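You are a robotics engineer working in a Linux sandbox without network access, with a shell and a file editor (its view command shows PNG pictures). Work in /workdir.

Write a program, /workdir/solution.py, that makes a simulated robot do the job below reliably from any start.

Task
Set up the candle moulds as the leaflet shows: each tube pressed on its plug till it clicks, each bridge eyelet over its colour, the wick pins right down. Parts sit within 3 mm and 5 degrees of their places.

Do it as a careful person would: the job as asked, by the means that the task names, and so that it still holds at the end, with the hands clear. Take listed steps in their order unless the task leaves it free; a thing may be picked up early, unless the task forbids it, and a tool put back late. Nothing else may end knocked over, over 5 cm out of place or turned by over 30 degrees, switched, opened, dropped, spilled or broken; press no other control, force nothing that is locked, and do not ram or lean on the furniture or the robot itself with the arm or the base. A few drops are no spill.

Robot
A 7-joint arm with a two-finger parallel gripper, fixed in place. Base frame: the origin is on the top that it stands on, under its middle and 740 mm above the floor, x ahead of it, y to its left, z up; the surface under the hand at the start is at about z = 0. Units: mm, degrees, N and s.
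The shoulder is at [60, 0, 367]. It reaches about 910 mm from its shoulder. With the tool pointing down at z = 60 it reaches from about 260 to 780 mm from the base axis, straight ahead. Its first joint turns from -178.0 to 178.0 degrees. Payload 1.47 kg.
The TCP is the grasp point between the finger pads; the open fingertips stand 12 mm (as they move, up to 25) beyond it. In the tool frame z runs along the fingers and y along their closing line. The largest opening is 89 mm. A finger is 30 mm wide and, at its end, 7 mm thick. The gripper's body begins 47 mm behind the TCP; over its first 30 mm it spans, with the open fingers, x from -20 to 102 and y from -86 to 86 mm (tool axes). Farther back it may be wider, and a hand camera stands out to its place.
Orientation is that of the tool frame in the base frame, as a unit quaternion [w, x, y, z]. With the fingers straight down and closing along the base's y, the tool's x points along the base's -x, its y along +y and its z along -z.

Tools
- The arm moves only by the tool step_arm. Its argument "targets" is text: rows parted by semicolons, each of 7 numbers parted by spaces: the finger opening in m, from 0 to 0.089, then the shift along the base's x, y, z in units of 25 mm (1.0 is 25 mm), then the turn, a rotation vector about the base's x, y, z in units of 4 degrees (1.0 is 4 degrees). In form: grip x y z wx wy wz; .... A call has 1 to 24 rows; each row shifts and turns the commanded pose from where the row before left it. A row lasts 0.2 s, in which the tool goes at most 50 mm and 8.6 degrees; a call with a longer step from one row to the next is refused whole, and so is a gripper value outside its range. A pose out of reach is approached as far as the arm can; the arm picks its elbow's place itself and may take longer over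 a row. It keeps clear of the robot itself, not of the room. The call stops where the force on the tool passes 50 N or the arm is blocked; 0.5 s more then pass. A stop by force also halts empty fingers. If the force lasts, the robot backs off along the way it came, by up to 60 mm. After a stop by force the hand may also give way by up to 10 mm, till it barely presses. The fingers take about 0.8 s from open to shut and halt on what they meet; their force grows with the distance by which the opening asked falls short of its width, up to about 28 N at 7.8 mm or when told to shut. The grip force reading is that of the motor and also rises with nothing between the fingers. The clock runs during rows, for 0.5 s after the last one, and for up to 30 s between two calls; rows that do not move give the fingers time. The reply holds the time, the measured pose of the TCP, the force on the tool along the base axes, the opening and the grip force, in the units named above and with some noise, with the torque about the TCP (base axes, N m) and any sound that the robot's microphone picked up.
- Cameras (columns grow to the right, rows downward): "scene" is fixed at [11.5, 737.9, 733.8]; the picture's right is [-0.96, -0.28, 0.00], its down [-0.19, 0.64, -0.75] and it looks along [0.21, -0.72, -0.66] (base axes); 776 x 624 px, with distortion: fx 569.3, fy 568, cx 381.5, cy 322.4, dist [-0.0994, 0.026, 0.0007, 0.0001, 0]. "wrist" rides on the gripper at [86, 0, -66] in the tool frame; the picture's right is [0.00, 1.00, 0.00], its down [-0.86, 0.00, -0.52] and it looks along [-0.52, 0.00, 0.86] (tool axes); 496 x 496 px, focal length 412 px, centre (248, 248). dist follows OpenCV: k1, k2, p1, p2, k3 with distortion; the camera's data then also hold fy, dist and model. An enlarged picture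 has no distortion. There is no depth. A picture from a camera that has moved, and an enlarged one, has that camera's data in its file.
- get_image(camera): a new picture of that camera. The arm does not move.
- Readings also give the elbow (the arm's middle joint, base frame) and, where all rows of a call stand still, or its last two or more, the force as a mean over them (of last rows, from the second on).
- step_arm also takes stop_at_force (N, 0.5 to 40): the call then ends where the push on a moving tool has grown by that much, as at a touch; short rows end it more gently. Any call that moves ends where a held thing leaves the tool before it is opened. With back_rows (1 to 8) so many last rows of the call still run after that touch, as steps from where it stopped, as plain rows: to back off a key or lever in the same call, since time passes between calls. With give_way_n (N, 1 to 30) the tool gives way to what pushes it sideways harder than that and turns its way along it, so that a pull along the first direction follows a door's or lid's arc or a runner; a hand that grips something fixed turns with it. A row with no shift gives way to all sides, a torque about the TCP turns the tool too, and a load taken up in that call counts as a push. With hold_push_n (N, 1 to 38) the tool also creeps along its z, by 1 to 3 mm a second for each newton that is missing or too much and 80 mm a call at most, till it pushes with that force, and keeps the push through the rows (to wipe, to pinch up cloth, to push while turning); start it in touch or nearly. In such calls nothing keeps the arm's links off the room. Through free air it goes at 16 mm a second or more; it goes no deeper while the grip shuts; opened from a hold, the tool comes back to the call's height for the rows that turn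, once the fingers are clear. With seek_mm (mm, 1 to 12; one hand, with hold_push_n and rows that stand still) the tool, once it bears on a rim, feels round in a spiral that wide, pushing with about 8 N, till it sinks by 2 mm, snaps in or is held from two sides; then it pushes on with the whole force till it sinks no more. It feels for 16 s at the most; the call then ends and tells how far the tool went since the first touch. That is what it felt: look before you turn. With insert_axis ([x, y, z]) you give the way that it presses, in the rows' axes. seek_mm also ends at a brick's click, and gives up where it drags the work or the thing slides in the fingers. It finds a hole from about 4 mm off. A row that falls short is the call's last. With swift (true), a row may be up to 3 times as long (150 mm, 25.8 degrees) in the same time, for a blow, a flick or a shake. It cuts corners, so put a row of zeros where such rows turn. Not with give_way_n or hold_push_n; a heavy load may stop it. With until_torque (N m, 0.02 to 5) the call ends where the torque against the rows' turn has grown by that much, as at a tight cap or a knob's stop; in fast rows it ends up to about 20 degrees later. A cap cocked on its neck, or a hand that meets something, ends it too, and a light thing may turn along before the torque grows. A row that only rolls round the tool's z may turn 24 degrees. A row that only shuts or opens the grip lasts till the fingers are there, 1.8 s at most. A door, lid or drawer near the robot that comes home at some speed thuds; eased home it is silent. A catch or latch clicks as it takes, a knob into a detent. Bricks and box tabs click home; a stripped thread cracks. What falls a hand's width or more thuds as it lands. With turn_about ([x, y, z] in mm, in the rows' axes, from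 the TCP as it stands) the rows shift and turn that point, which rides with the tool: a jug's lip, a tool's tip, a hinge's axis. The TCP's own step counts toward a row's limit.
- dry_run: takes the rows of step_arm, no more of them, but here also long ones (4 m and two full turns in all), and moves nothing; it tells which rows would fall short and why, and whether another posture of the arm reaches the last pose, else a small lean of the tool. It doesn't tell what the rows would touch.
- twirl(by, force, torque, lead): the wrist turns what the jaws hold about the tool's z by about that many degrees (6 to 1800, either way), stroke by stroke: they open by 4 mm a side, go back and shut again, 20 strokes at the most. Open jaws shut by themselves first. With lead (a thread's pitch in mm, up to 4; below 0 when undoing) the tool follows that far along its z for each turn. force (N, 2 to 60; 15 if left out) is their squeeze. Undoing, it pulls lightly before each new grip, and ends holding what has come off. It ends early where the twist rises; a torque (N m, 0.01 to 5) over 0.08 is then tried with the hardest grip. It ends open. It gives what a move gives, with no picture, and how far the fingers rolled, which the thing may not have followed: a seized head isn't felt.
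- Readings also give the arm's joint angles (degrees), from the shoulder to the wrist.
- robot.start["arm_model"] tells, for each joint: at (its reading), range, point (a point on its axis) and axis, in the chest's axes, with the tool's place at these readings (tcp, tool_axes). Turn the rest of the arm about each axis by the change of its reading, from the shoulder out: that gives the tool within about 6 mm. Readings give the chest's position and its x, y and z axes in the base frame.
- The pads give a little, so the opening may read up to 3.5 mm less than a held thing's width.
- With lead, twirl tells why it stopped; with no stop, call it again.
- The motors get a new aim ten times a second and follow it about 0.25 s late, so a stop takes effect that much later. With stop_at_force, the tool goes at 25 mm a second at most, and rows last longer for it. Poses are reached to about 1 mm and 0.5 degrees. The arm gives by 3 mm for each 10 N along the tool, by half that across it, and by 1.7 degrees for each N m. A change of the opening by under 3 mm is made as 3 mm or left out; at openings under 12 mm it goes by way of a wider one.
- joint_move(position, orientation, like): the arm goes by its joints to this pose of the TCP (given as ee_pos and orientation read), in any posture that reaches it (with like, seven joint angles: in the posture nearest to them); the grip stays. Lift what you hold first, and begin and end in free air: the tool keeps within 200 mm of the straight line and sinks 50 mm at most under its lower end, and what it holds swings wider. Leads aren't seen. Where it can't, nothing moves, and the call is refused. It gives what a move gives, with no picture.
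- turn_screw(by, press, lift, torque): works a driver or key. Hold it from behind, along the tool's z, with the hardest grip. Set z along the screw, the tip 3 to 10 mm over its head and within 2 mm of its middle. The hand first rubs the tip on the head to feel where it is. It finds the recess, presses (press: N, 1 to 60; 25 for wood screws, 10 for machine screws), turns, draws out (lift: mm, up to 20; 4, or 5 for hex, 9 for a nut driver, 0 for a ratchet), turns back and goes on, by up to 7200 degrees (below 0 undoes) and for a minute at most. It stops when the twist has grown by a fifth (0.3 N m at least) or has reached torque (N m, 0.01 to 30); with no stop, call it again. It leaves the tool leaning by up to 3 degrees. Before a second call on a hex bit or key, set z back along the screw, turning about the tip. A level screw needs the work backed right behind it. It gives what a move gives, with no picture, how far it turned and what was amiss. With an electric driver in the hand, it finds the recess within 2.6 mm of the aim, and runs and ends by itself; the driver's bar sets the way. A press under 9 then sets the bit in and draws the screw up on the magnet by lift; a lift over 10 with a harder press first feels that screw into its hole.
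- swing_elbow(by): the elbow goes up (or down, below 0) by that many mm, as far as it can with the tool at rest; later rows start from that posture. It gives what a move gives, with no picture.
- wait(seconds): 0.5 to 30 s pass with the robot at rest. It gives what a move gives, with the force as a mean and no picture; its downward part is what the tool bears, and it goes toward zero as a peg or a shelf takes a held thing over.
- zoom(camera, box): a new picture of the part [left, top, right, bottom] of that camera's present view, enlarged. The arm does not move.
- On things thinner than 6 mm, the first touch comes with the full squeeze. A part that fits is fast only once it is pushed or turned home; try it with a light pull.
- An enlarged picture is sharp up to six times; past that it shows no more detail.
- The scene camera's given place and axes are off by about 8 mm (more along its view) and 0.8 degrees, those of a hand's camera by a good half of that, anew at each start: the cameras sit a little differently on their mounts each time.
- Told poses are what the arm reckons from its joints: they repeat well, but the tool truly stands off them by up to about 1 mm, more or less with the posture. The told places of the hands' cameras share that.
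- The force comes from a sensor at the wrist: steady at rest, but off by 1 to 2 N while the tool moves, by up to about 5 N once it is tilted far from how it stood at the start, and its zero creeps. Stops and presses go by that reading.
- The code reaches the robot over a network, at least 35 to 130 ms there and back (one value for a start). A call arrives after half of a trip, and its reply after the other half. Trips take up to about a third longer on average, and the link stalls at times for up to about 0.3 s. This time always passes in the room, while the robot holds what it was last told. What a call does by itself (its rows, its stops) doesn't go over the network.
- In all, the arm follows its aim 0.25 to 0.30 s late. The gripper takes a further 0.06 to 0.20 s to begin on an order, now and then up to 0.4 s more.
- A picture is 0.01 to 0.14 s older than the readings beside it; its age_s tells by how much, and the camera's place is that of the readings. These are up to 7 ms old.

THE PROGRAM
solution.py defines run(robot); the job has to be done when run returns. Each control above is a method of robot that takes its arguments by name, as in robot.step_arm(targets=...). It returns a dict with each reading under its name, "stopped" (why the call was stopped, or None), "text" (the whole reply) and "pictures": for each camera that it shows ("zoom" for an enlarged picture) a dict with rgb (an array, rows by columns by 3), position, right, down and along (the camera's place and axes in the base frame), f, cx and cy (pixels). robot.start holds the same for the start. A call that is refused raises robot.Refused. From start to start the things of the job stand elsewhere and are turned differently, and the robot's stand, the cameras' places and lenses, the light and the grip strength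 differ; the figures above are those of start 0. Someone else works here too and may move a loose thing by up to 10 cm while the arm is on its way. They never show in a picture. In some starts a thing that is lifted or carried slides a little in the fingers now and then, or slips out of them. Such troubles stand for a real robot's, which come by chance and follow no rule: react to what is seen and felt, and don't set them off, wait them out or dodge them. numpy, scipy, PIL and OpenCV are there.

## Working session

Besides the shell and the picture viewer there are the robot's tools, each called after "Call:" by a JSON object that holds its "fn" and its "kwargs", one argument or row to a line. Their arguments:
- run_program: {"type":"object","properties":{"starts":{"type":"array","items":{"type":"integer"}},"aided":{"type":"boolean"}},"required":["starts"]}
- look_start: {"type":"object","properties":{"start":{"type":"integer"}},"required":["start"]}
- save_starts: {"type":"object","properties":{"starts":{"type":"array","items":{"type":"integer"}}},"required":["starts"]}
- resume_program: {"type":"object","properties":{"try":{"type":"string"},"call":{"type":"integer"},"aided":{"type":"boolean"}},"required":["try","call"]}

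Start 0 reads:
time_s: 0.0
ee_pos: [258.8, 352.6, 299.4]
orientation: [0.0, -0.001, 1.0, 0.0]
wrist_force: [0.0, 0.0, 0.0]
moment: [0.0, 0.0, 0.0]
opening: 88.9
grasp_force: 0.0
joint angles: [54.6, -10.5, 5.7, 132.9, 1.2, 57.6, -120.5]
elbow: [54.0, 0.9, 665.1]
chest position: [-0.1, 0.0, 367.0]
chest axes: [[1.0, 0.0004, 0.0], [-0.0004, 1.0, 0.0], [0.0, 0.0, 1.0]]
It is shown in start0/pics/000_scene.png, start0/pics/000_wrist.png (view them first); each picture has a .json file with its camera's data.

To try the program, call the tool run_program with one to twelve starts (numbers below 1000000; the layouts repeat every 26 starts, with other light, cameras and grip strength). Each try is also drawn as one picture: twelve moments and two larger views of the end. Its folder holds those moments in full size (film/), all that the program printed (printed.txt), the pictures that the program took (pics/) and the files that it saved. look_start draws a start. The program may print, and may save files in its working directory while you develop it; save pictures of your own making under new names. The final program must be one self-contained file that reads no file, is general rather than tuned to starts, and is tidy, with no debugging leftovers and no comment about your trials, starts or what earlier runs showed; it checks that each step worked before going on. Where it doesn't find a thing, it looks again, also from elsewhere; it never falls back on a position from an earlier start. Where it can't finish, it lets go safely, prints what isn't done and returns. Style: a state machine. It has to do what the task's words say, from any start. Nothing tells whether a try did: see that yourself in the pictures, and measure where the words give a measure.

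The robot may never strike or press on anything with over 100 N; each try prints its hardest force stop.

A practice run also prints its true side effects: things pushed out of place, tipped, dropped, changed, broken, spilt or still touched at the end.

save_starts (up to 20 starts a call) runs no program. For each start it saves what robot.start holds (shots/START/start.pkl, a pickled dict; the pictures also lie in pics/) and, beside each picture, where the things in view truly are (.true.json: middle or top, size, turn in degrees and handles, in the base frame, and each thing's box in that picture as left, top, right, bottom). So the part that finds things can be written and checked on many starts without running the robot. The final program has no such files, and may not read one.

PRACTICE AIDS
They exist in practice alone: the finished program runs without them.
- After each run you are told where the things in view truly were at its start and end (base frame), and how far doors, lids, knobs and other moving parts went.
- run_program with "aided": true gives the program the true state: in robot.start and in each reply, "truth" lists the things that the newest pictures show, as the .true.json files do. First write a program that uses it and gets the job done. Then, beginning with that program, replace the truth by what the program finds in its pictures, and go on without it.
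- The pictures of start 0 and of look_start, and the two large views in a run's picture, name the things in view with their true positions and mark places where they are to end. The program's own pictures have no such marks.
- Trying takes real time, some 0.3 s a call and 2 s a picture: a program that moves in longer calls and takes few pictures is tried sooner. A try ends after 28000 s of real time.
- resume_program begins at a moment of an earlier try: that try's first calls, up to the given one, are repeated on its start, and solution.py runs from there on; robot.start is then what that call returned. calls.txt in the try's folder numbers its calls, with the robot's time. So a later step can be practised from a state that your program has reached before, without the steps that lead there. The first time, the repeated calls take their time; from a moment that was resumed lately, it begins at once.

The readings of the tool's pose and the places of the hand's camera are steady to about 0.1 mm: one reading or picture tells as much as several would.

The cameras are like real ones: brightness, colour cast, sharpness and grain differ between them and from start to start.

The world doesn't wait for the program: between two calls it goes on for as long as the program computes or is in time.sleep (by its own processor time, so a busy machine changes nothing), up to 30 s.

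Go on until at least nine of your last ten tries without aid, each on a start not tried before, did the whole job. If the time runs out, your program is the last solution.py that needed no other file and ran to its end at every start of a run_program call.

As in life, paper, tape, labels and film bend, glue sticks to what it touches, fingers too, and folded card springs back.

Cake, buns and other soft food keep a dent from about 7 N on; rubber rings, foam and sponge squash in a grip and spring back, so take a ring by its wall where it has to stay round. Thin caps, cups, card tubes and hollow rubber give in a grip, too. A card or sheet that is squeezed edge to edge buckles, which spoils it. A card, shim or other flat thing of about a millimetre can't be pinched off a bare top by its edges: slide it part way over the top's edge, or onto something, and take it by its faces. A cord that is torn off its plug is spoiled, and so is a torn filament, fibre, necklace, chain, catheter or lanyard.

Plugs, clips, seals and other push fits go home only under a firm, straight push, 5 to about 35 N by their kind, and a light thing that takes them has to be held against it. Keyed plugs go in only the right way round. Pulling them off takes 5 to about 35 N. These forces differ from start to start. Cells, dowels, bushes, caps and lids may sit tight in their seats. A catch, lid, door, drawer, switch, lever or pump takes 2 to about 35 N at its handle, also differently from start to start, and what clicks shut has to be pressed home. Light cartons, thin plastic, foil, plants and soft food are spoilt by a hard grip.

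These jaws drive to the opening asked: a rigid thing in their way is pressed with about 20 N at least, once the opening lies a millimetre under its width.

```bash
cd /workdir; ls -laR . | head -50; cat start0/pics/*.json; nproc; python3 -V
```

```text
.:
total 16
drwxr-xr-x  4 agent agent 4096 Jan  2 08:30 .
drwxr-xr-x 22 root  root  4096 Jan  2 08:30 ..
drwxr-xr-x  2 agent agent 4096 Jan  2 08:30 pics
drwxr-xr-x  3 agent agent 4096 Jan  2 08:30 start0

./pics:
total 8
drwxr-xr-x 2 agent agent 4096 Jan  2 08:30 .
drwxr-xr-x 4 agent agent 4096 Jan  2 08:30 ..

./start0:
total 12
drwxr-xr-x 3 agent agent 4096 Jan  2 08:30 .
drwxr-xr-x 4 agent agent 4096 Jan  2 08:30 ..
drwxr-xr-x 2 agent agent 4096 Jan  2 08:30 pics

./start0/pics:
total 1080
drwxr-xr-x 2 agent agent   4096 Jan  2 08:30 .
drwxr-xr-x 3 agent agent   4096 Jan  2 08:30 ..
-rw-r--r-- 1 agent agent    268 Jan  1  1970 000_scene.json
-rw-r--r-- 1 agent agent 742210 Jan  1  1970 000_scene.png
-rw-r--r-- 1 agent agent    192 Jan  1  1970 000_wrist.json
-rw-r--r-- 1 agent agent 341463 Jan  1  1970 000_wrist.png
{"position": [11.5, 737.9, 733.8], "right": [-0.96, -0.28, 0.0], "down": [-0.1856, 0.6365, -0.7486], "along": [0.2096, -0.7186, -0.6631], "f": 569.3, "cx": 381.5, "cy": 322.4, "fy": 568.0, "dist": [-0.0994, 0.026, 0.0007, 0.0001, 0], "model": "radial", "age_s": 0.055}{"position": [172.0, 352.6, 366.2], "right": [-0.0011, 1.0, -0.0005], "down": [0.8559, 0.0012, 0.5171], "along": [0.5171, 0.0001, -0.8559], "f": 411.9, "cx": 248.0, "cy": 248.0, "age_s": 0.03}2
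Python 3.13.15
```

View /workdir/start0/pics/000_scene.png

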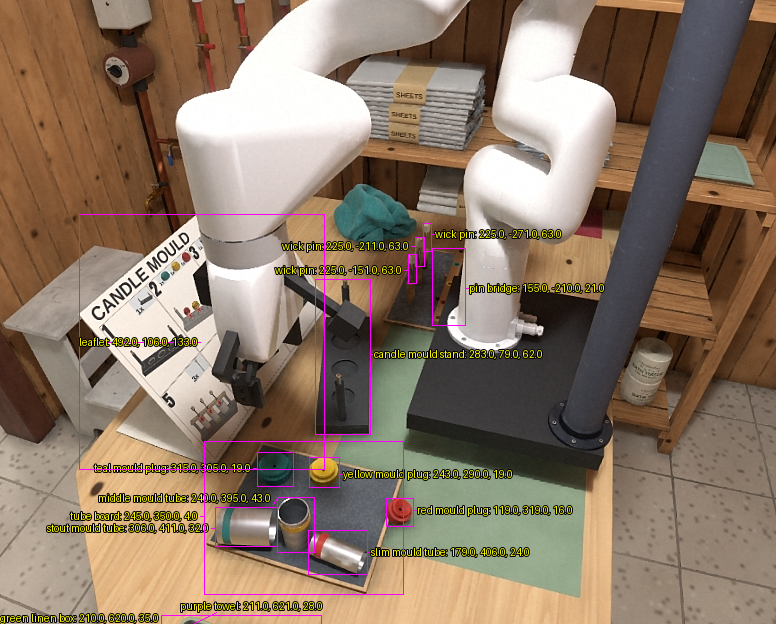

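View /workdir/start0/pics/000_wrist.png

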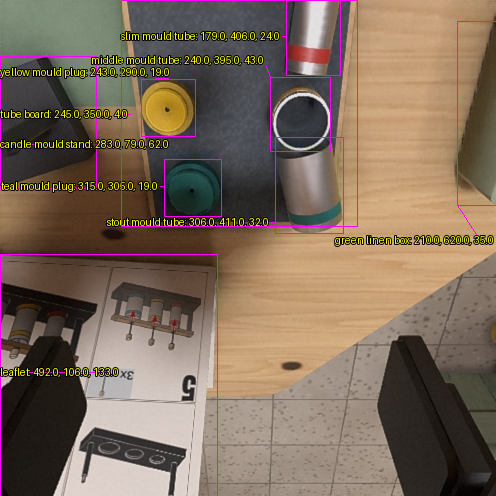

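Call:
{"fn": "save_starts", "kwargs": {
  "starts": [0,1,2,3,4,5,6,7,8,9,10,11,12]
}}

```text
shots/0: start.pkl, pics/000_scene.true.json, pics/000_wrist.true.json
shots/1: start.pkl, pics/000_scene.true.json, pics/000_wrist.true.json
shots/2: start.pkl, pics/000_scene.true.json, pics/000_wrist.true.json
shots/3: start.pkl, pics/000_scene.true.json, pics/000_wrist.true.json
shots/4: start.pkl, pics/000_scene.true.json, pics/000_wrist.true.json
shots/5: start.pkl, pics/000_scene.true.json, pics/000_wrist.true.json
shots/6: start.pkl, pics/000_scene.true.json, pics/000_wrist.true.json
shots/7: start.pkl, pics/000_scene.true.json, pics/000_wrist.true.json
shots/8: start.pkl, pics/000_scene.true.json, pics/000_wrist.true.json
shots/9: start.pkl, pics/000_scene.true.json, pics/000_wrist.true.json
shots/10: start.pkl, pics/000_scene.true.json, pics/000_wrist.true.json
shots/11: start.pkl, pics/000_scene.true.json, pics/000_wrist.true.json
shots/12: start.pkl, pics/000_scene.true.json, pics/000_wrist.true.json
```

Call:
{"fn": "look_start", "kwargs": {
  "start": 1
}}

```text
time_s: 0.0
ee_pos: [501.9, -182.2, 288.9]
orientation: [0.001, -0.001, 1.0, 0.0]
wrist_force: [0.0, 0.0, 0.0]
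moment: [0.0, 0.0, 0.0]
opening: 88.7
grasp_force: 0.1
joint angles: [-5.6, 4.0, -17.2, 119.0, 1.5, 57.2, 156.4]
elbow: [129.0, -21.9, 656.0]
chest position: [-0.0, -0.0, 367.1]
chest axes: [[1.0, 0.0004, 0.0], [-0.0004, 1.0, 0.0], [0.0, 0.0, 1.0]]
pictures: runs/002_start1/pics/000_scene.png, runs/002_start1/pics/000_wrist.png
```

Call:
{"fn": "save_starts", "kwargs": {
  "starts": [13,14,15,16,17,18,19,20,21,22,23,24,25]
}}

```text
shots/13: start.pkl, pics/000_scene.true.json, pics/000_wrist.true.json
shots/14: start.pkl, pics/000_scene.true.json, pics/000_wrist.true.json
shots/15: start.pkl, pics/000_scene.true.json, pics/000_wrist.true.json
shots/16: start.pkl, pics/000_scene.true.json, pics/000_wrist.true.json
shots/17: start.pkl, pics/000_scene.true.json, pics/000_wrist.true.json
shots/18: start.pkl, pics/000_scene.true.json, pics/000_wrist.true.json
shots/19: start.pkl, pics/000_scene.true.json, pics/000_wrist.true.json
shots/20: start.pkl, pics/000_scene.true.json, pics/000_wrist.true.json
shots/21: start.pkl, pics/000_scene.true.json, pics/000_wrist.true.json
shots/22: start.pkl, pics/000_scene.true.json, pics/000_wrist.true.json
shots/23: start.pkl, pics/000_scene.true.json, pics/000_wrist.true.json
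shots/24: start.pkl, pics/000_scene.true.json, pics/000_wrist.true.json
shots/25: start.pkl, pics/000_scene.true.json, pics/000_wrist.true.json
```

View /workdir/runs/002_start1/pics/000_scene.png

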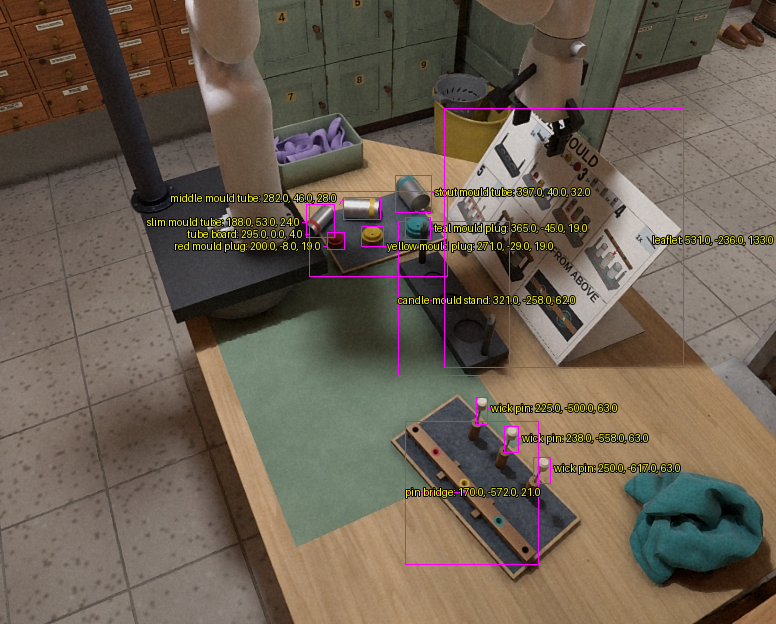

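```bash
cd /workdir; ls -R shots/0; cat shots/0/pics/000_scene.true.json; echo; cat shots/0/pics/000_wrist.true.json; python3 -c "
import pickle
d=pickle.load(open('shots/0/start.pkl','rb'))
for k,v in d.items():
    if k=='pictures':
        for c,p in v.items(): print(c,{a:(b if a!='rgb' else b.shape) for a,b in p.items()})
    else: print(k,repr(v))
"; pip list 2>/dev/null
```

```text
shots/0:
pics
start.pkl

shots/0/pics:
000_scene.json
000_scene.png
000_scene.true.json
000_wrist.json
000_wrist.png
000_wrist.true.json
{"time_s": 0.0, "things": [{"name": "candle mould stand", "centre": [283.0, 79.0, 62.0], "size": [264.0, 84.0, 124.0], "yaw": -73.0, "tilt": 0, "foot_top_z": [0.0, 124.0], "box": [315, 279, 370, 434]}, {"name": "red mould plug", "centre": [119.0, 319.0, 16.0], "size": [35.0, 35.0, 22.0], "yaw": -142.0, "tilt": 19, "foot_top_z": [-3.0, 34.0], "box": [386, 498, 413, 526]}, {"name": "wick pin", "centre": [225.0, -151.0, 63.0], "size": [15.0, 15.0, 110.0], "yaw": -90.0, "tilt": 1, "foot_top_z": [8.0, 118.0], "box": [408, 254, 416, 283]}, {"name": "yellow mould plug", "centre": [243.0, 290.0, 19.0], "size": [43.0, 43.0, 22.0], "yaw": 171.0, "tilt": 0, "foot_top_z": [8.0, 30.0], "box": [309, 457, 339, 487]}, {"name": "wick pin", "centre": [225.0, -211.0, 63.0], "size": [15.0, 15.0, 110.0], "yaw": -90.0, "tilt": 1, "foot_top_z": [8.0, 118.0], "box": [415, 237, 424, 266]}, {"name": "teal mould plug", "centre": [315.0, 305.0, 19.0], "size": [51.0, 51.0, 22.0], "yaw": -90.0, "tilt": 0, "foot_top_z": [8.0, 30.0], "box": [257, 452, 293, 486]}, {"name": "wick pin", "centre": [225.0, -271.0, 63.0], "size": [15.0, 15.0, 110.0], "yaw": -90.0, "tilt": 1, "foot_top_z": [8.0, 118.0], "box": [423, 223, 431, 251]}, {"name": "pin bridge", "centre": [155.0, -210.0, 21.0], "size":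 [260.0, 20.0, 10.0], "yaw": -90.0, "tilt": 0, "foot_top_z": [16.0, 26.0], "box": [432, 248, 465, 325]}, {"name": "slim mould tube", "centre": [179.0, 406.0, 24.0], "size": [32.0, 32.0, 70.0], "yaw": -96.0, "tilt": 90, "foot_top_z": [8.0, 40.0], "box": [308, 530, 367, 574]}, {"name": "middle mould tube", "centre": [240.0, 395.0, 43.0], "size": [40.0, 40.0, 70.0], "yaw": -90.0, "tilt": 0, "foot_top_z": [8.0, 78.0], "box": [277, 497, 314, 552]}, {"name": "stout mould tube", "centre": [306.0, 411.0, 32.0], "size": [48.0, 48.0, 70.0], "yaw": -66.0, "tilt": 90, "foot_top_z": [8.0, 56.0], "box": [215, 507, 277, 546]}, {"name": "tube board", "centre": [245.0, 350.0, 4.0], "size": [180.0, 230.0, 8.0], "yaw": -90.0, "tilt": 0, "foot_top_z": [0.0, 8.0], "box": [204, 441, 403, 594]}, {"name": "purple towel", "centre": [211.0, 621.0, 28.0], "corners": [[118.0, 682.0, 24.0], [120.0, 558.0, 13.0], [302.0, 558.0, 25.0], [295.0, 682.0, 36.0]], "top_z": 71.0, "own_corners": [[150.0, 677.0, 55.0], [118.0, 568.0, 33.0], [268.0, 558.0, 38.0], [302.0, 674.0, 8.0]], "lies_open": 0.18, "box": [180, 630, 253, 660]}, {"name": "green linen box", "centre": [210.0, 620.0, 35.0], "size": [140.0, 200.0, 70.0], "yaw": -90.0, "tilt": 0, "foot_top_z": [0.0, 70.0], "box": [161, 615, 321, 661]}, {"name": "leaflet", "centre": [492.0, 106.0, 133.0], "size": [420.0, 193.0, 265.0], "yaw": -94.0, "tilt": 0, "foot_top_z": [0.0, 265.0], "box": [79, 214, 324, 469]}]}
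{"time_s": 0.0, "things": [{"name": "candle mould stand", "centre": [283.0, 79.0, 62.0], "size": [264.0, 84.0, 124.0], "yaw": -73.0, "tilt": 0, "foot_top_z": [0.0, 124.0], "box": [0, 56, 96, 188]}, {"name": "red mould plug", "centre": [119.0, 319.0, 16.0], "size": [35.0, 35.0, 22.0], "yaw": -142.0, "tilt": 19, "foot_top_z": [-3.0, 34.0]}, {"name": "wick pin", "centre": [225.0, -151.0, 63.0], "size": [15.0, 15.0, 110.0], "yaw": -90.0, "tilt": 1, "foot_top_z": [8.0, 118.0]}, {"name": "yellow mould plug", "centre": [243.0, 290.0, 19.0], "size": [43.0, 43.0, 22.0], "yaw": 171.0, "tilt": 0, "foot_top_z": [8.0, 30.0], "box": [141, 79, 195, 136]}, {"name": "wick pin", "centre": [225.0, -211.0, 63.0], "size": [15.0, 15.0, 110.0], "yaw": -90.0, "tilt": 1, "foot_top_z": [8.0, 118.0]}, {"name": "teal mould plug", "centre": [315.0, 305.0, 19.0], "size": [51.0, 51.0, 22.0], "yaw": -90.0, "tilt": 0, "foot_top_z": [8.0, 30.0], "box": [164, 159, 221, 216]}, {"name": "wick pin", "centre": [225.0, -271.0, 63.0], "size": [15.0, 15.0, 110.0], "yaw": -90.0, "tilt": 1, "foot_top_z": [8.0, 118.0]}, {"name": "pin bridge", "centre": [155.0, -210.0, 21.0], "size": [260.0, 20.0, 10.0], "yaw": -90.0, "tilt": 0, "foot_top_z": [16.0, 26.0]}, {"name": "slim mould tube", "centre": [179.0, 406.0, 24.0], "size": [32.0, 32.0, 70.0], "yaw": -96.0, "tilt": 90, "foot_top_z": [8.0, 40.0], "box": [286, 0, 340, 75]}, {"name": "middle mould tube", "centre": [240.0, 395.0, 43.0], "size": [40.0, 40.0, 70.0], "yaw": -90.0, "tilt": 0, "foot_top_z": [8.0, 78.0], "box": [270, 77, 330, 151]}, {"name": "stout mould tube", "centre": [306.0, 411.0, 32.0], "size": [48.0, 48.0, 70.0], "yaw": -66.0, "tilt": 90, "foot_top_z": [8.0, 56.0], "box": [275, 137, 343, 233]}, {"name": "tube board", "centre": [245.0, 350.0, 4.0], "size":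 [180.0, 230.0, 8.0], "yaw": -90.0, "tilt": 0, "foot_top_z": [0.0, 8.0], "box": [121, 0, 357, 226]}, {"name": "purple towel", "centre": [211.0, 621.0, 28.0], "corners": [[118.0, 682.0, 24.0], [120.0, 558.0, 13.0], [302.0, 558.0, 25.0], [295.0, 682.0, 36.0]], "top_z": 71.0, "own_corners": [[150.0, 677.0, 55.0], [118.0, 568.0, 33.0], [268.0, 558.0, 38.0], [302.0, 674.0, 8.0]], "lies_open": 0.18}, {"name": "green linen box", "centre": [210.0, 620.0, 35.0], "size": [140.0, 200.0, 70.0], "yaw": -90.0, "tilt": 0, "foot_top_z": [0.0, 70.0], "box": [457, 21, 496, 205]}, {"name": "leaflet", "centre": [492.0, 106.0, 133.0], "size": [420.0, 193.0, 265.0], "yaw": -94.0, "tilt": 0, "foot_top_z": [0.0, 265.0], "box": [0, 254, 217, 496]}]}stopped None
text 'time_s: 0.0\nee_pos: [258.8, 352.6, 299.4]\norientation: [0.0, -0.001, 1.0, 0.0]\nwrist_force: [0.0, 0.0, 0.0]\nmoment: [0.0, 0.0, 0.0]\nopening: 88.9\ngrasp_force: 0.0\njoint angles: [54.6, -10.5, 5.7, 132.9, 1.2, 57.6, -120.5]\nelbow: [54.0, 0.9, 665.1]\nchest position: [-0.1, 0.0, 367.0]\nchest axes: [[1.0, 0.0004, 0.0], [-0.0004, 1.0, 0.0], [0.0, 0.0, 1.0]]'
time_s 0.0
ee_pos [258.8, 352.6, 299.4]
orientation [0.0, -0.001, 1.0, 0.0]
wrist_force [0.0, 0.0, 0.0]
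moment [0.0, 0.0, 0.0]
opening 88.9
grasp_force 0.0
joint angles [54.6, -10.5, 5.7, 132.9, 1.2, 57.6, -120.5]
elbow [54.0, 0.9, 665.1]
chest position [-0.1, 0.0, 367.0]
chest axes [[1.0, 0.0004, 0.0], [-0.0004, 1.0, 0.0], [0.0, 0.0, 1.0]]
scene {'position': array([ 11.5, 737.9, 733.8]), 'right': array([-0.96, -0.28,  0.  ]), 'down': array([-0.1856,  0.6365, -0.7486]), 'along': array([ 0.2096, -0.7186, -0.6631]), 'f': 569.3, 'cx': 381.5, 'cy': 322.4, 'fy': 568.0, 'dist': array([-0.0994,  0.026 ,  0.0007,  0.0001,  0.    ]), 'model': 'radial', 'age_s': 0.055, 'rgb': (624, 776, 3)}
wrist {'position': array([172. , 352.6, 366.2]), 'right': array([-1.1e-03,  1.0e+00, -5.0e-04]), 'down': array([0.8559, 0.0012, 0.5171]), 'along': array([ 5.171e-01,  1.000e-04, -8.559e-01]), 'f': 411.9, 'cx': 248.0, 'cy': 248.0, 'age_s': 0.03, 'rgb': (496, 496, 3)}
arm_model {'at': [54.61, -10.52, 5.72, 132.94, 1.19, 57.57, -120.45], 'range': [[-175.0, 175.0], [-116.0, 118.0], [-175.0, 175.0], [-3.0, 181.0], [-175.0, 175.0], [-95.0, 178.0], [-175.0, 175.0]], 'point': [[60.0, 0.0, 0.0], [60.0, 0.0, 0.0], [29.0, -43.6, 288.1], [54.5, 1.3, 297.6], [220.5, 287.2, 179.2], [220.5, 287.2, 179.2], [258.9, 352.6, 82.1]], 'axis': [[0.0, 0.0, 1.0], [-0.8153, 0.5791, 0.0], [-0.1057, -0.1489, 0.9832], [-0.8679, 0.4963, -0.0182], [0.4273, 0.7275, -0.5368], [-0.8625, 0.5061, -0.0006], [0.0002, -0.0009, -1.0]], 'slides': [False, False, False, False, False, False, False], 'tcp': [259.0, 352.5, -67.7], 'tool_axes': [[-1.0, -0.0009, -0.0002], [-0.0009, 1.0, -0.0009], [0.0002, -0.0009, -1.0]]}
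```

```bash
cd /workdir; mkdir -p tmp; cat > tmp/tile.py <<'E'
import pickle,json,numpy as np,cv2
for g in range(0,26,6):
    ims=[]
    for s in range(g,g+6):
        if s<26:
            d=pickle.load(open(f'shots/{s}/start.pkl','rb'))
            im=d['pictures']['scene']['rgb'][:,:,::-1].copy()
            im=cv2.resize(im,(660,530),interpolation=cv2.INTER_AREA)
            cv2.putText(im,str(s),(5,30),0,1,(0,255,255),2)
        else: im=np.zeros((530,660,3),np.uint8)
        ims.append(im)
    cv2.imwrite(f'tmp/t{g}.png',np.vstack([np.hstack(ims[:3]),np.hstack(ims[3:])]))
for s in range(26):
    d=pickle.load(open(f'shots/{s}/start.pkl','rb'))
    T={}
    for c in ('scene','wrist'):
        for t in json.load(open(f'shots/{s}/pics/000_{c}.true.json'))['things']:
            T[(t['name'],tuple(t['centre']))]=t
    print('---',s,d['ee_pos'],d['orientation'],d['pictures']['scene']['position'],d['pictures']['scene']['rgb'].shape,d['pictures']['wrist']['rgb'].shape,d['pictures']['wrist']['f'])
    o=[]
    for (n,c),t in sorted(T.items()):
        if n in('purple towel',):continue
        o.append(f"{n.replace('mould ','')} {[int(x) for x in c]} y{t.get('yaw',0):.0f}"+(f" t{t.get('tilt')}" if t.get('tilt') else ''))
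    print('; '.join(o))
E
python3 tmp/tile.py
```

```text
--- 0 [258.8, 352.6, 299.4] [0.0, -0.001, 1.0, 0.0] [ 11.5 737.9 733.8] (624, 776, 3) (496, 496, 3) 411.9
candle stand [283, 79, 62] y-73; green linen box [210, 620, 35] y-90; leaflet [492, 106, 133] y-94; middle tube [240, 395, 43] y-90; pin bridge [155, -210, 21] y-90; red plug [119, 319, 16] y-142 t19; slim tube [179, 406, 24] y-96 t90; stout tube [306, 411, 32] y-66 t90; teal plug [315, 305, 19] y-90; tube board [245, 350, 4] y-90; wick pin [225, -271, 63] y-90 t1; wick pin [225, -211, 63] y-90 t1; wick pin [225, -151, 63] y-90 t1; yellow plug [243, 290, 19] y171
--- 1 [501.9, -182.2, 288.9] [0.001, -0.001, 1.0, 0.0] [-103.  -846.5  854.3] (624, 776, 3) (496, 496, 3) 411.9
candle stand [321, -258, 62] y-91; leaflet [531, -236, 133] y-92; middle tube [282, 46, 28] y-121 t90; pin bridge [170, -572, 21] y-78; red plug [200, -8, 19] y-147; slim tube [188, 53, 24] y-53 t90; stout tube [397, 40, 32] y179 t90; teal plug [365, -45, 19] y-90; tube board [295, 0, 4] y-90; wick pin [225, -500, 63] y-78 t1; wick pin [238, -558, 63] y-78 t1; wick pin [250, -617, 63] y-78 t1; yellow plug [271, -29, 19] y2
--- 2 [430.6, 315.8, 302.1] [0.0, 0.0, 1.0, 0.0] [-168.3  825.2  426.8] (624, 776, 3) (496, 496, 3) 411.9
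candle stand [268, 87, 62] y-109; leaflet [493, 142, 133] y-90; middle tube [234, 397, 43] y-87; red plug [145, 335, 19] y-144; slim tube [159, 393, 43] y-87; stout tube [309, 401, 43] y-87; teal plug [313, 311, 19] y-87; tube board [241, 352, 4] y-87; wick pin [225, -271, 63] y-90 t1; wick pin [225, -211, 63] y-90 t1; wick pin [225, -151, 63] y-90 t1; yellow plug [224, 313, 19] y74
--- 3 [463.5, -195.8, 311.4] [0.0, 0.001, 1.0, 0.001] [438.4 585.1 872.2] (624, 776, 3) (496, 496, 3) 411.9
candle stand [463, 18, 62] y-135; leaflet [633, -152, 133] y-135; middle tube [661, 251, 43] y-135; pin board [185, -122, 27] y-139; pin bridge [162, -96, 21] y-139; red plug [591, 226, 19] y-178; slim tube [571, 294, 24] y-58 t90; stout tube [714, 198, 43] y-135; teal plug [677, 89, 18] y-32 t17; wick pin [161, -188, 63] y-139 t1; wick pin [207, -149, 63] y-139 t1; wick pin [252, -110, 63] y-139 t1; yellow plug [605, 121, 19] y62
--- 4 [430.2, -170.3, 316.6] [0.0, 0.0, 1.0, 0.0] [510.2 785.9 660.3] (624, 776, 3) (496, 496, 3) 411.9
candle stand [480, 97, 62] y-51; leaflet [638, -133, 133] y-132; middle tube [650, 258, 28] y179 t90; pin board [198, -141, 27] y-135; pin bridge [173, -117, 21] y-135; red plug [549, 252, 19] y-137; slim tube [590, 323, 24] y-81 t90; stout tube [717, 204, 43] y-137; teal plug [654, 121, 19] y-31; wick pin [179, -209, 63] y-135 t1; wick pin [222, -166, 63] y-135 t1; wick pin [264, -124, 63] y-135 t1; yellow plug [601, 197, 19] y-137
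--- 5 [237.4, -324.7, 296.8] [0.0, -0.001, 1.0, 0.0] [-177.3 -874.7  354.2] (624, 776, 3) (496, 496, 3) 411.9
candle stand [281, 0, 62] y-74; middle tube [224, 289, 28] y-172 t90; pin board [156, -309, 27] y-83; pin bridge [121, -314, 21] y-83; stout tube [355, 289, 32] y43 t90; teal plug [315, 205, 19] y-90; teal t-shirt [390, -513, 30] y0; wick pin [183, -246, 63] y-83 t1; wick pin [190, -306, 63] y-83 t1; wick pin [198, -366, 63] y-83 t1; yellow plug [240, 205, 19] y-90
--- 6 [433.8, -16.9, 364.6] [0.0, 0.0, 1.0, 0.0] [-80.1 772.7 636.6] (624, 776, 3) (496, 496, 3) 411.9
candle stand [272, 93, 62] y-81; leaflet [491, 70, 133] y-91; middle tube [221, 372, 28] y-86 t90; red plug [136, 312, 19] y-11; slim tube [165, 395, 43] y-90; stout tube [315, 395, 43] y-90; teal plug [315, 305, 19] y-90; wick pin [207, -148, 63] y-86 t1; wick pin [211, -208, 63] y-86 t1; wick pin [215, -268, 63] y-86 t1; yellow plug [228, 284, 19] y79
--- 7 [391.5, 362.3, 344.6] [-0.001, -0.001, 1.0, -0.001] [-123.8  560.5  858.5] (624, 776, 3) (496, 496, 3) 411.9
candle stand [306, 162, 62] y-180; leaflet [553, 160, 133] y-89; middle tube [289, 401, 28] y-67 t90; pin bridge [202, -151, 21] y-94; red plug [223, 336, 19] y-87; slim tube [194, 440, 24] y-58 t90; stout tube [368, 435, 43] y-87; teal plug [406, 350, 19] y170; tube board [301, 386, 4] y-87; wick pin [267, -216, 63] y-94 t1; wick pin [271, -156, 63] y-94 t1; wick pin [275, -96, 63] y-94 t1; yellow plug [298, 341, 19] y-87
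--- 8 [415.6, -129.7, 336.8] [0.0, 0.0, 1.0, 0.0] [-197.3 1049.6  696.8] (624, 776, 3) (496, 496, 3) 411.9
candle stand [296, 86, 62] y15; leaflet [555, 40, 133] y-90; middle tube [290, 345, 43] y-90; pin board [215, -262, 27] y-87; pin bridge [180, -264, 21] y-87; red plug [221, 292, 19] y83; slim tube [183, 347, 24] y-79 t90; stout tube [365, 345, 43] y-90; teal plug [365, 255, 19] y-90; wick pin [246, -201, 63] y-87 t1; wick pin [249, -261, 63] y-87 t1; wick pin [253, -321, 63] y-87 t1; yellow plug [290, 255, 19] y-90
--- 9 [412.3, 140.0, 370.6] [0.0, 0.0, 1.0, 0.0] [ 509.3 1056.1  626.9] (624, 776, 3) (496, 496, 3) 411.9
candle stand [288, -107, 62] y-138; green linen box [622, 325, 35] y-135; middle tube [458, 136, 28] y175 t90; red plug [329, 143, 19] y-79; slim tube [402, 198, 24] y-114 t90; stout tube [556, 70, 32] y-148 t90; teal plug [480, 35, 19] y-134; tube board [460, 116, 4] y-134; wick pin [3, -315, 63] y-135 t1; wick pin [45, -272, 63] y-135 t1; wick pin [87, -230, 63] y-135 t1; yellow plug [422, 73, 19] y-120
--- 10 [482.2, 47.7, 363.0] [0.0, 0.0, 1.0, -0.001] [ 25.4 720.8 788.3] (624, 776, 3) (496, 496, 3) 411.9
candle stand [302, 188, 62] y6; leaflet [560, 132, 133] y-90; middle tube [273, 431, 28] y-7 t90; pin bridge [205, -160, 21] y-90; red plug [209, 386, 19] y84; slim tube [215, 445, 43] y-90; stout tube [365, 445, 43] y-90; teal plug [365, 355, 19] y-90; wick pin [274, -101, 63] y-90 t1; wick pin [275, -221, 63] y-90 t1; wick pin [275, -161, 63] y-90 t1; yellow plug [290, 316, 19] y113
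--- 11 [370.7, -339.9, 267.2] [0.0, 0.001, 1.0, 0.0] [504.  558.6 840.6] (624, 776, 3) (496, 496, 3) 411.9
candle stand [359, 11, 62] y-61; leaflet [491, -223, 133] y-135; middle tube [534, 199, 43] y-125; pin board [57, -212, 27] y-135; pin bridge [32, -187, 21] y-135; red plug [421, 169, 19] y-125; slim tube [456, 255, 24] y-108 t90; stout tube [626, 160, 32] y-167 t90; teal plug [586, 73, 19] y13; teal t-shirt [54, -497, 30] y0; wick pin [38, -279, 63] y-135 t1; wick pin [80, -237, 63] y-135 t1; wick pin [123, -195, 63] y-135 t1; yellow plug [476, 155, 19] y-131
--- 12 [432.5, -234.7, 358.3] [0.0, 0.0, 1.0, 0.0] [360.8 635.6 798.8] (624, 776, 3) (496, 496, 3) 411.9
candle stand [315, -68, 62] y-138; leaflet [481, -224, 133] y-135; middle tube [527, 186, 28] y-85 t90; red plug [403, 170, 19] y-135; slim tube [447, 256, 24] y-126 t90; stout tube [607, 72, 29] y-52 t99; teal plug [509, 64, 19] y-135; wick pin [38, -279, 63] y-135 t1; wick pin [80, -237, 63] y-135 t1; wick pin [123, -195, 63] y-135 t1; yellow plug [419, 97, 19] y28
--- 13 [92.2, -460.8, 347.9] [0.0, 0.0, 1.0, 0.0] [ -22.6 -939.8  838.5] (624, 776, 3) (496, 496, 3) 411.9
candle stand [323, -366, 62] y-95; middle tube [280, -47, 43] y-82; pin board [222, -663, 27] y-84; pin bridge [187, -667, 21] y-84; red plug [228, -207, 15] y24 t16; slim tube [212, -119, 24] y-44 t90; stout tube [350, -61, 32] y-83 t90; teal plug [362, -167, 19] y-89; wick pin [249, -601, 63] y-84 t1; wick pin [256, -660, 63] y-84 t1; wick pin [263, -720, 63] y-84 t1; yellow plug [293, -136, 19] y-82
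--- 14 [462.8, -0.3, 274.8] [0.0, 0.0, 1.0, 0.0] [ 20.2 498.7 876.7] (624, 776, 3) (496, 496, 3) 411.9
candle stand [277, 6, 62] y-88; leaflet [485, -84, 133] y-96; middle tube [253, 293, 28] y-126 t90; red plug [173, 149, 16] y-120 t19; slim tube [149, 268, 24] y-96 t90; stout tube [344, 298, 32] y169 t90; teal plug [359, 204, 19] y89; tube board [245, 250, 4] y-90; wick pin [184, -251, 63] y-81 t1; wick pin [193, -310, 63] y-81 t1; wick pin [203, -369, 63] y-81 t1; yellow plug [252, 216, 19] y8
--- 15 [256.8, -407.6, 295.0] [0.0, 0.0, 1.0, 0.0] [472.5 507.7 855.1] (624, 776, 3) (496, 496, 3) 411.9
candle stand [326, -69, 62] y-138; leaflet [491, -223, 133] y-135; middle tube [519, 215, 28] y-111 t90; pin board [57, -212, 27] y-135; pin bridge [32, -187, 21] y-135; red plug [376, 191, 19] y-21; slim tube [446, 198, 24] y-106 t90; stout tube [593, 134, 32] y-9 t90; teal plug [542, 37, 19] y94; teal t-shirt [54, -497, 30] y0; wick pin [38, -279, 63] y-135 t1; wick pin [80, -237, 63] y-135 t1; wick pin [123, -195, 63] y-135 t1; yellow plug [425, 97, 19] y-149
--- 16 [455.7, 81.8, 290.8] [0.0, 0.001, 1.0, 0.001] [ 443.5  792.7 1075.1] (624, 776, 3) (496, 496, 3) 411.9
candle stand [279, -88, 62] y-136; green linen box [622, 325, 35] y-135; leaflet [449, -235, 133] y-138; middle tube [520, 155, 28] y-156 t90; red plug [324, 146, 19] y54; slim tube [385, 209, 24] y-67 t90; stout tube [589, -16, 24] y89 t90; teal plug [479, 22, 19] y-118; tube board [462, 130, 4] y-135; wick pin [2, -313, 63] y-136 t1; wick pin [45, -272, 63] y-136 t1; wick pin [88, -230, 63] y-136 t1; yellow plug [402, 133, 19] y-166
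--- 17 [114.3, 458.7, 330.9] [0.0, -0.001, 1.0, 0.0] [ -44.4 1038.4  390.3] (624, 776, 3) (496, 496, 3) 411.9
candle stand [310, 233, 62] y-95; middle tube [290, 545, 43] y-90; pin bridge [192, -64, 21] y-86; red plug [187, 424, 19] y160; slim tube [189, 513, 24] y-94 t90; stout tube [391, 560, 32] y-137 t90; teal plug [399, 457, 19] y3; tube board [295, 500, 4] y-90; wick pin [257, 0, 63] y-86 t1; wick pin [262, -60, 63] y-86 t1; wick pin [266, -120, 63] y-86 t1; yellow plug [290, 455, 19] y-90
--- 18 [459.0, -61.6, 309.9] [0.0, -0.001, 1.0, 0.001] [-83.  715.2 674.9] (624, 776, 3) (496, 496, 3) 411.9
candle stand [275, 85, 62] y-90; leaflet [485, 103, 133] y-90; middle tube [240, 395, 43] y-90; pin board [190, -210, 27] y-90; red plug [119, 297, 16] y-164 t19; slim tube [181, 377, 24] y-75 t90; stout tube [315, 395, 43] y-90; teal plug [301, 302, 19] y95; wick pin [225, -271, 63] y-90 t1; wick pin [225, -211, 63] y-90 t1; wick pin [225, -151, 63] y-90 t1; yellow plug [226, 264, 19] y152
--- 19 [213.0, -291.3, 326.6] [0.001, -0.001, 1.0, 0.0] [470.7 574.6 800.8] (624, 776, 3) (496, 496, 3) 411.9
candle stand [322, -59, 62] y-129; leaflet [491, -223, 133] y-135; middle tube [552, 169, 28] y-154 t90; pin board [57, -212, 27] y-135; pin bridge [32, -187, 21] y-135; red plug [358, 160, 19] y122; slim tube [437, 236, 24] y-107 t90; stout tube [586, 93, 32] y117 t90; teal plug [535, 27, 19] y29; teal t-shirt [54, -497, 30] y0; wick pin [38, -279, 63] y-135 t1; wick pin [80, -237, 63] y-135 t1; wick pin [123, -195, 63] y-135 t1; yellow plug [456, 117, 19] y-135
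--- 20 [314.6, -214.9, 329.9] [0.0, 0.0, 1.0, 0.0] [454.6 647.4 738.3] (624, 776, 3) (496, 496, 3) 411.9
candle stand [319, -57, 62] y-142; leaflet [490, -217, 133] y-136; middle tube [522, 201, 28] y-136 t90; pin board [57, -212, 27] y-135; pin bridge [32, -187, 21] y-135; red plug [434, 164, 19] y150; slim tube [417, 240, 24] y-114 t90; stout tube [581, 139, 32] y-137 t90; teal plug [535, 38, 19] y-47; wick pin [38, -279, 63] y-135 t1; wick pin [80, -237, 63] y-135 t1; wick pin [123, -195, 63] y-135 t1; yellow plug [490, 106, 19] y-69
--- 21 [355.1, 252.1, 285.1] [0.0, 0.0, 1.0, 0.0] [ 601.4 1107.5  807.3] (624, 776, 3) (496, 496, 3) 411.9
candle stand [459, 73, 62] y-69; middle tube [660, 218, 28] y-145 t90; pin bridge [150, -101, 21] y-129; red plug [580, 254, 19] y-168; slim tube [608, 304, 43] y-135; stout tube [707, 170, 32] y-29 t90; teal plug [683, 90, 17] y126 t15; tube board [633, 216, 4] y-135; wick pin [165, -191, 63] y-129 t1; yellow plug [598, 187, 19] y-135
--- 22 [326.2, -156.1, 297.3] [-0.001, 0.001, 1.0, 0.0] [-239.2 -565.4  778.2] (624, 776, 3) (496, 496, 3) 411.9
candle stand [323, -62, 62] y-86; leaflet [556, -75, 133] y-88; middle tube [314, 181, 28] y-106 t90; pin board [235, -357, 27] y-85; pin bridge [200, -360, 21] y-85; red plug [174, 119, 17] y-103 t28; stout tube [407, 231, 32] y-60 t90; teal plug [398, 143, 19] y135; wick pin [265, -296, 63] y-85 t1; wick pin [270, -355, 63] y-85 t1; wick pin [274, -415, 63] y-85 t1; yellow plug [281, 116, 19] y175
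--- 23 [425.4, 65.7, 337.0] [0.0, 0.0, 1.0, 0.0] [ -18.  -695.4  830.9] (624, 776, 3) (496, 496, 3) 411.9
candle stand [269, -94, 62] y-89; leaflet [505, -191, 133] y-90; middle tube [244, 202, 43] y-89; pin bridge [144, -404, 21] y-87; red plug [191, 116, 19] y176; slim tube [190, 172, 24] y-63 t90; stout tube [335, 141, 32] y-84 t90; teal plug [358, 52, 16] y174 t12; tube board [250, 157, 4] y-89; wick pin [210, -340, 63] y-87 t1; wick pin [213, -400, 63] y-87 t1; wick pin [217, -460, 63] y-87 t1; yellow plug [246, 112, 19] y-89
--- 24 [330.3, -384.8, 267.7] [0.0, 0.0, 1.0, 0.0] [-123.4 -678.2  749. ] (624, 776, 3) (496, 496, 3) 411.9
candle stand [267, -12, 62] y-104; leaflet [498, -74, 133] y-92; middle tube [240, 295, 43] y-90; pin board [190, -310, 27] y-90; pin bridge [155, -310, 21] y-90; red plug [163, 166, 19] y-177; stout tube [342, 306, 32] y-120 t90; teal plug [308, 211, 19] y85; teal t-shirt [390, -513, 30] y0; wick pin [225, -371, 63] y-90 t1; wick pin [225, -311, 63] y-90 t1; wick pin [225, -251, 63] y-90 t1; yellow plug [228, 179, 19] y129
--- 25 [367.2, 135.4, 274.5] [-0.001, -0.001, 1.0, -0.001] [-33.1 845.9 703.2] (624, 776, 3) (496, 496, 3) 411.9
candle stand [308, 241, 62] y-2; leaflet [555, 240, 133] y-90; middle tube [272, 536, 28] y-9 t90; pin board [219, -58, 27] y-83; pin bridge [184, -62, 21] y-83; red plug [174, 432, 17] y-162 t27; slim tube [219, 508, 24] y9 t90; stout tube [527, 486, 24] y149 t90; teal plug [386, 430, 19] y60; wick pin [245, 5, 63] y-83 t1; wick pin [253, -54, 63] y-83 t1; wick pin [261, -114, 63] y-83 t1; yellow plug [290, 455, 19] y-90
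```

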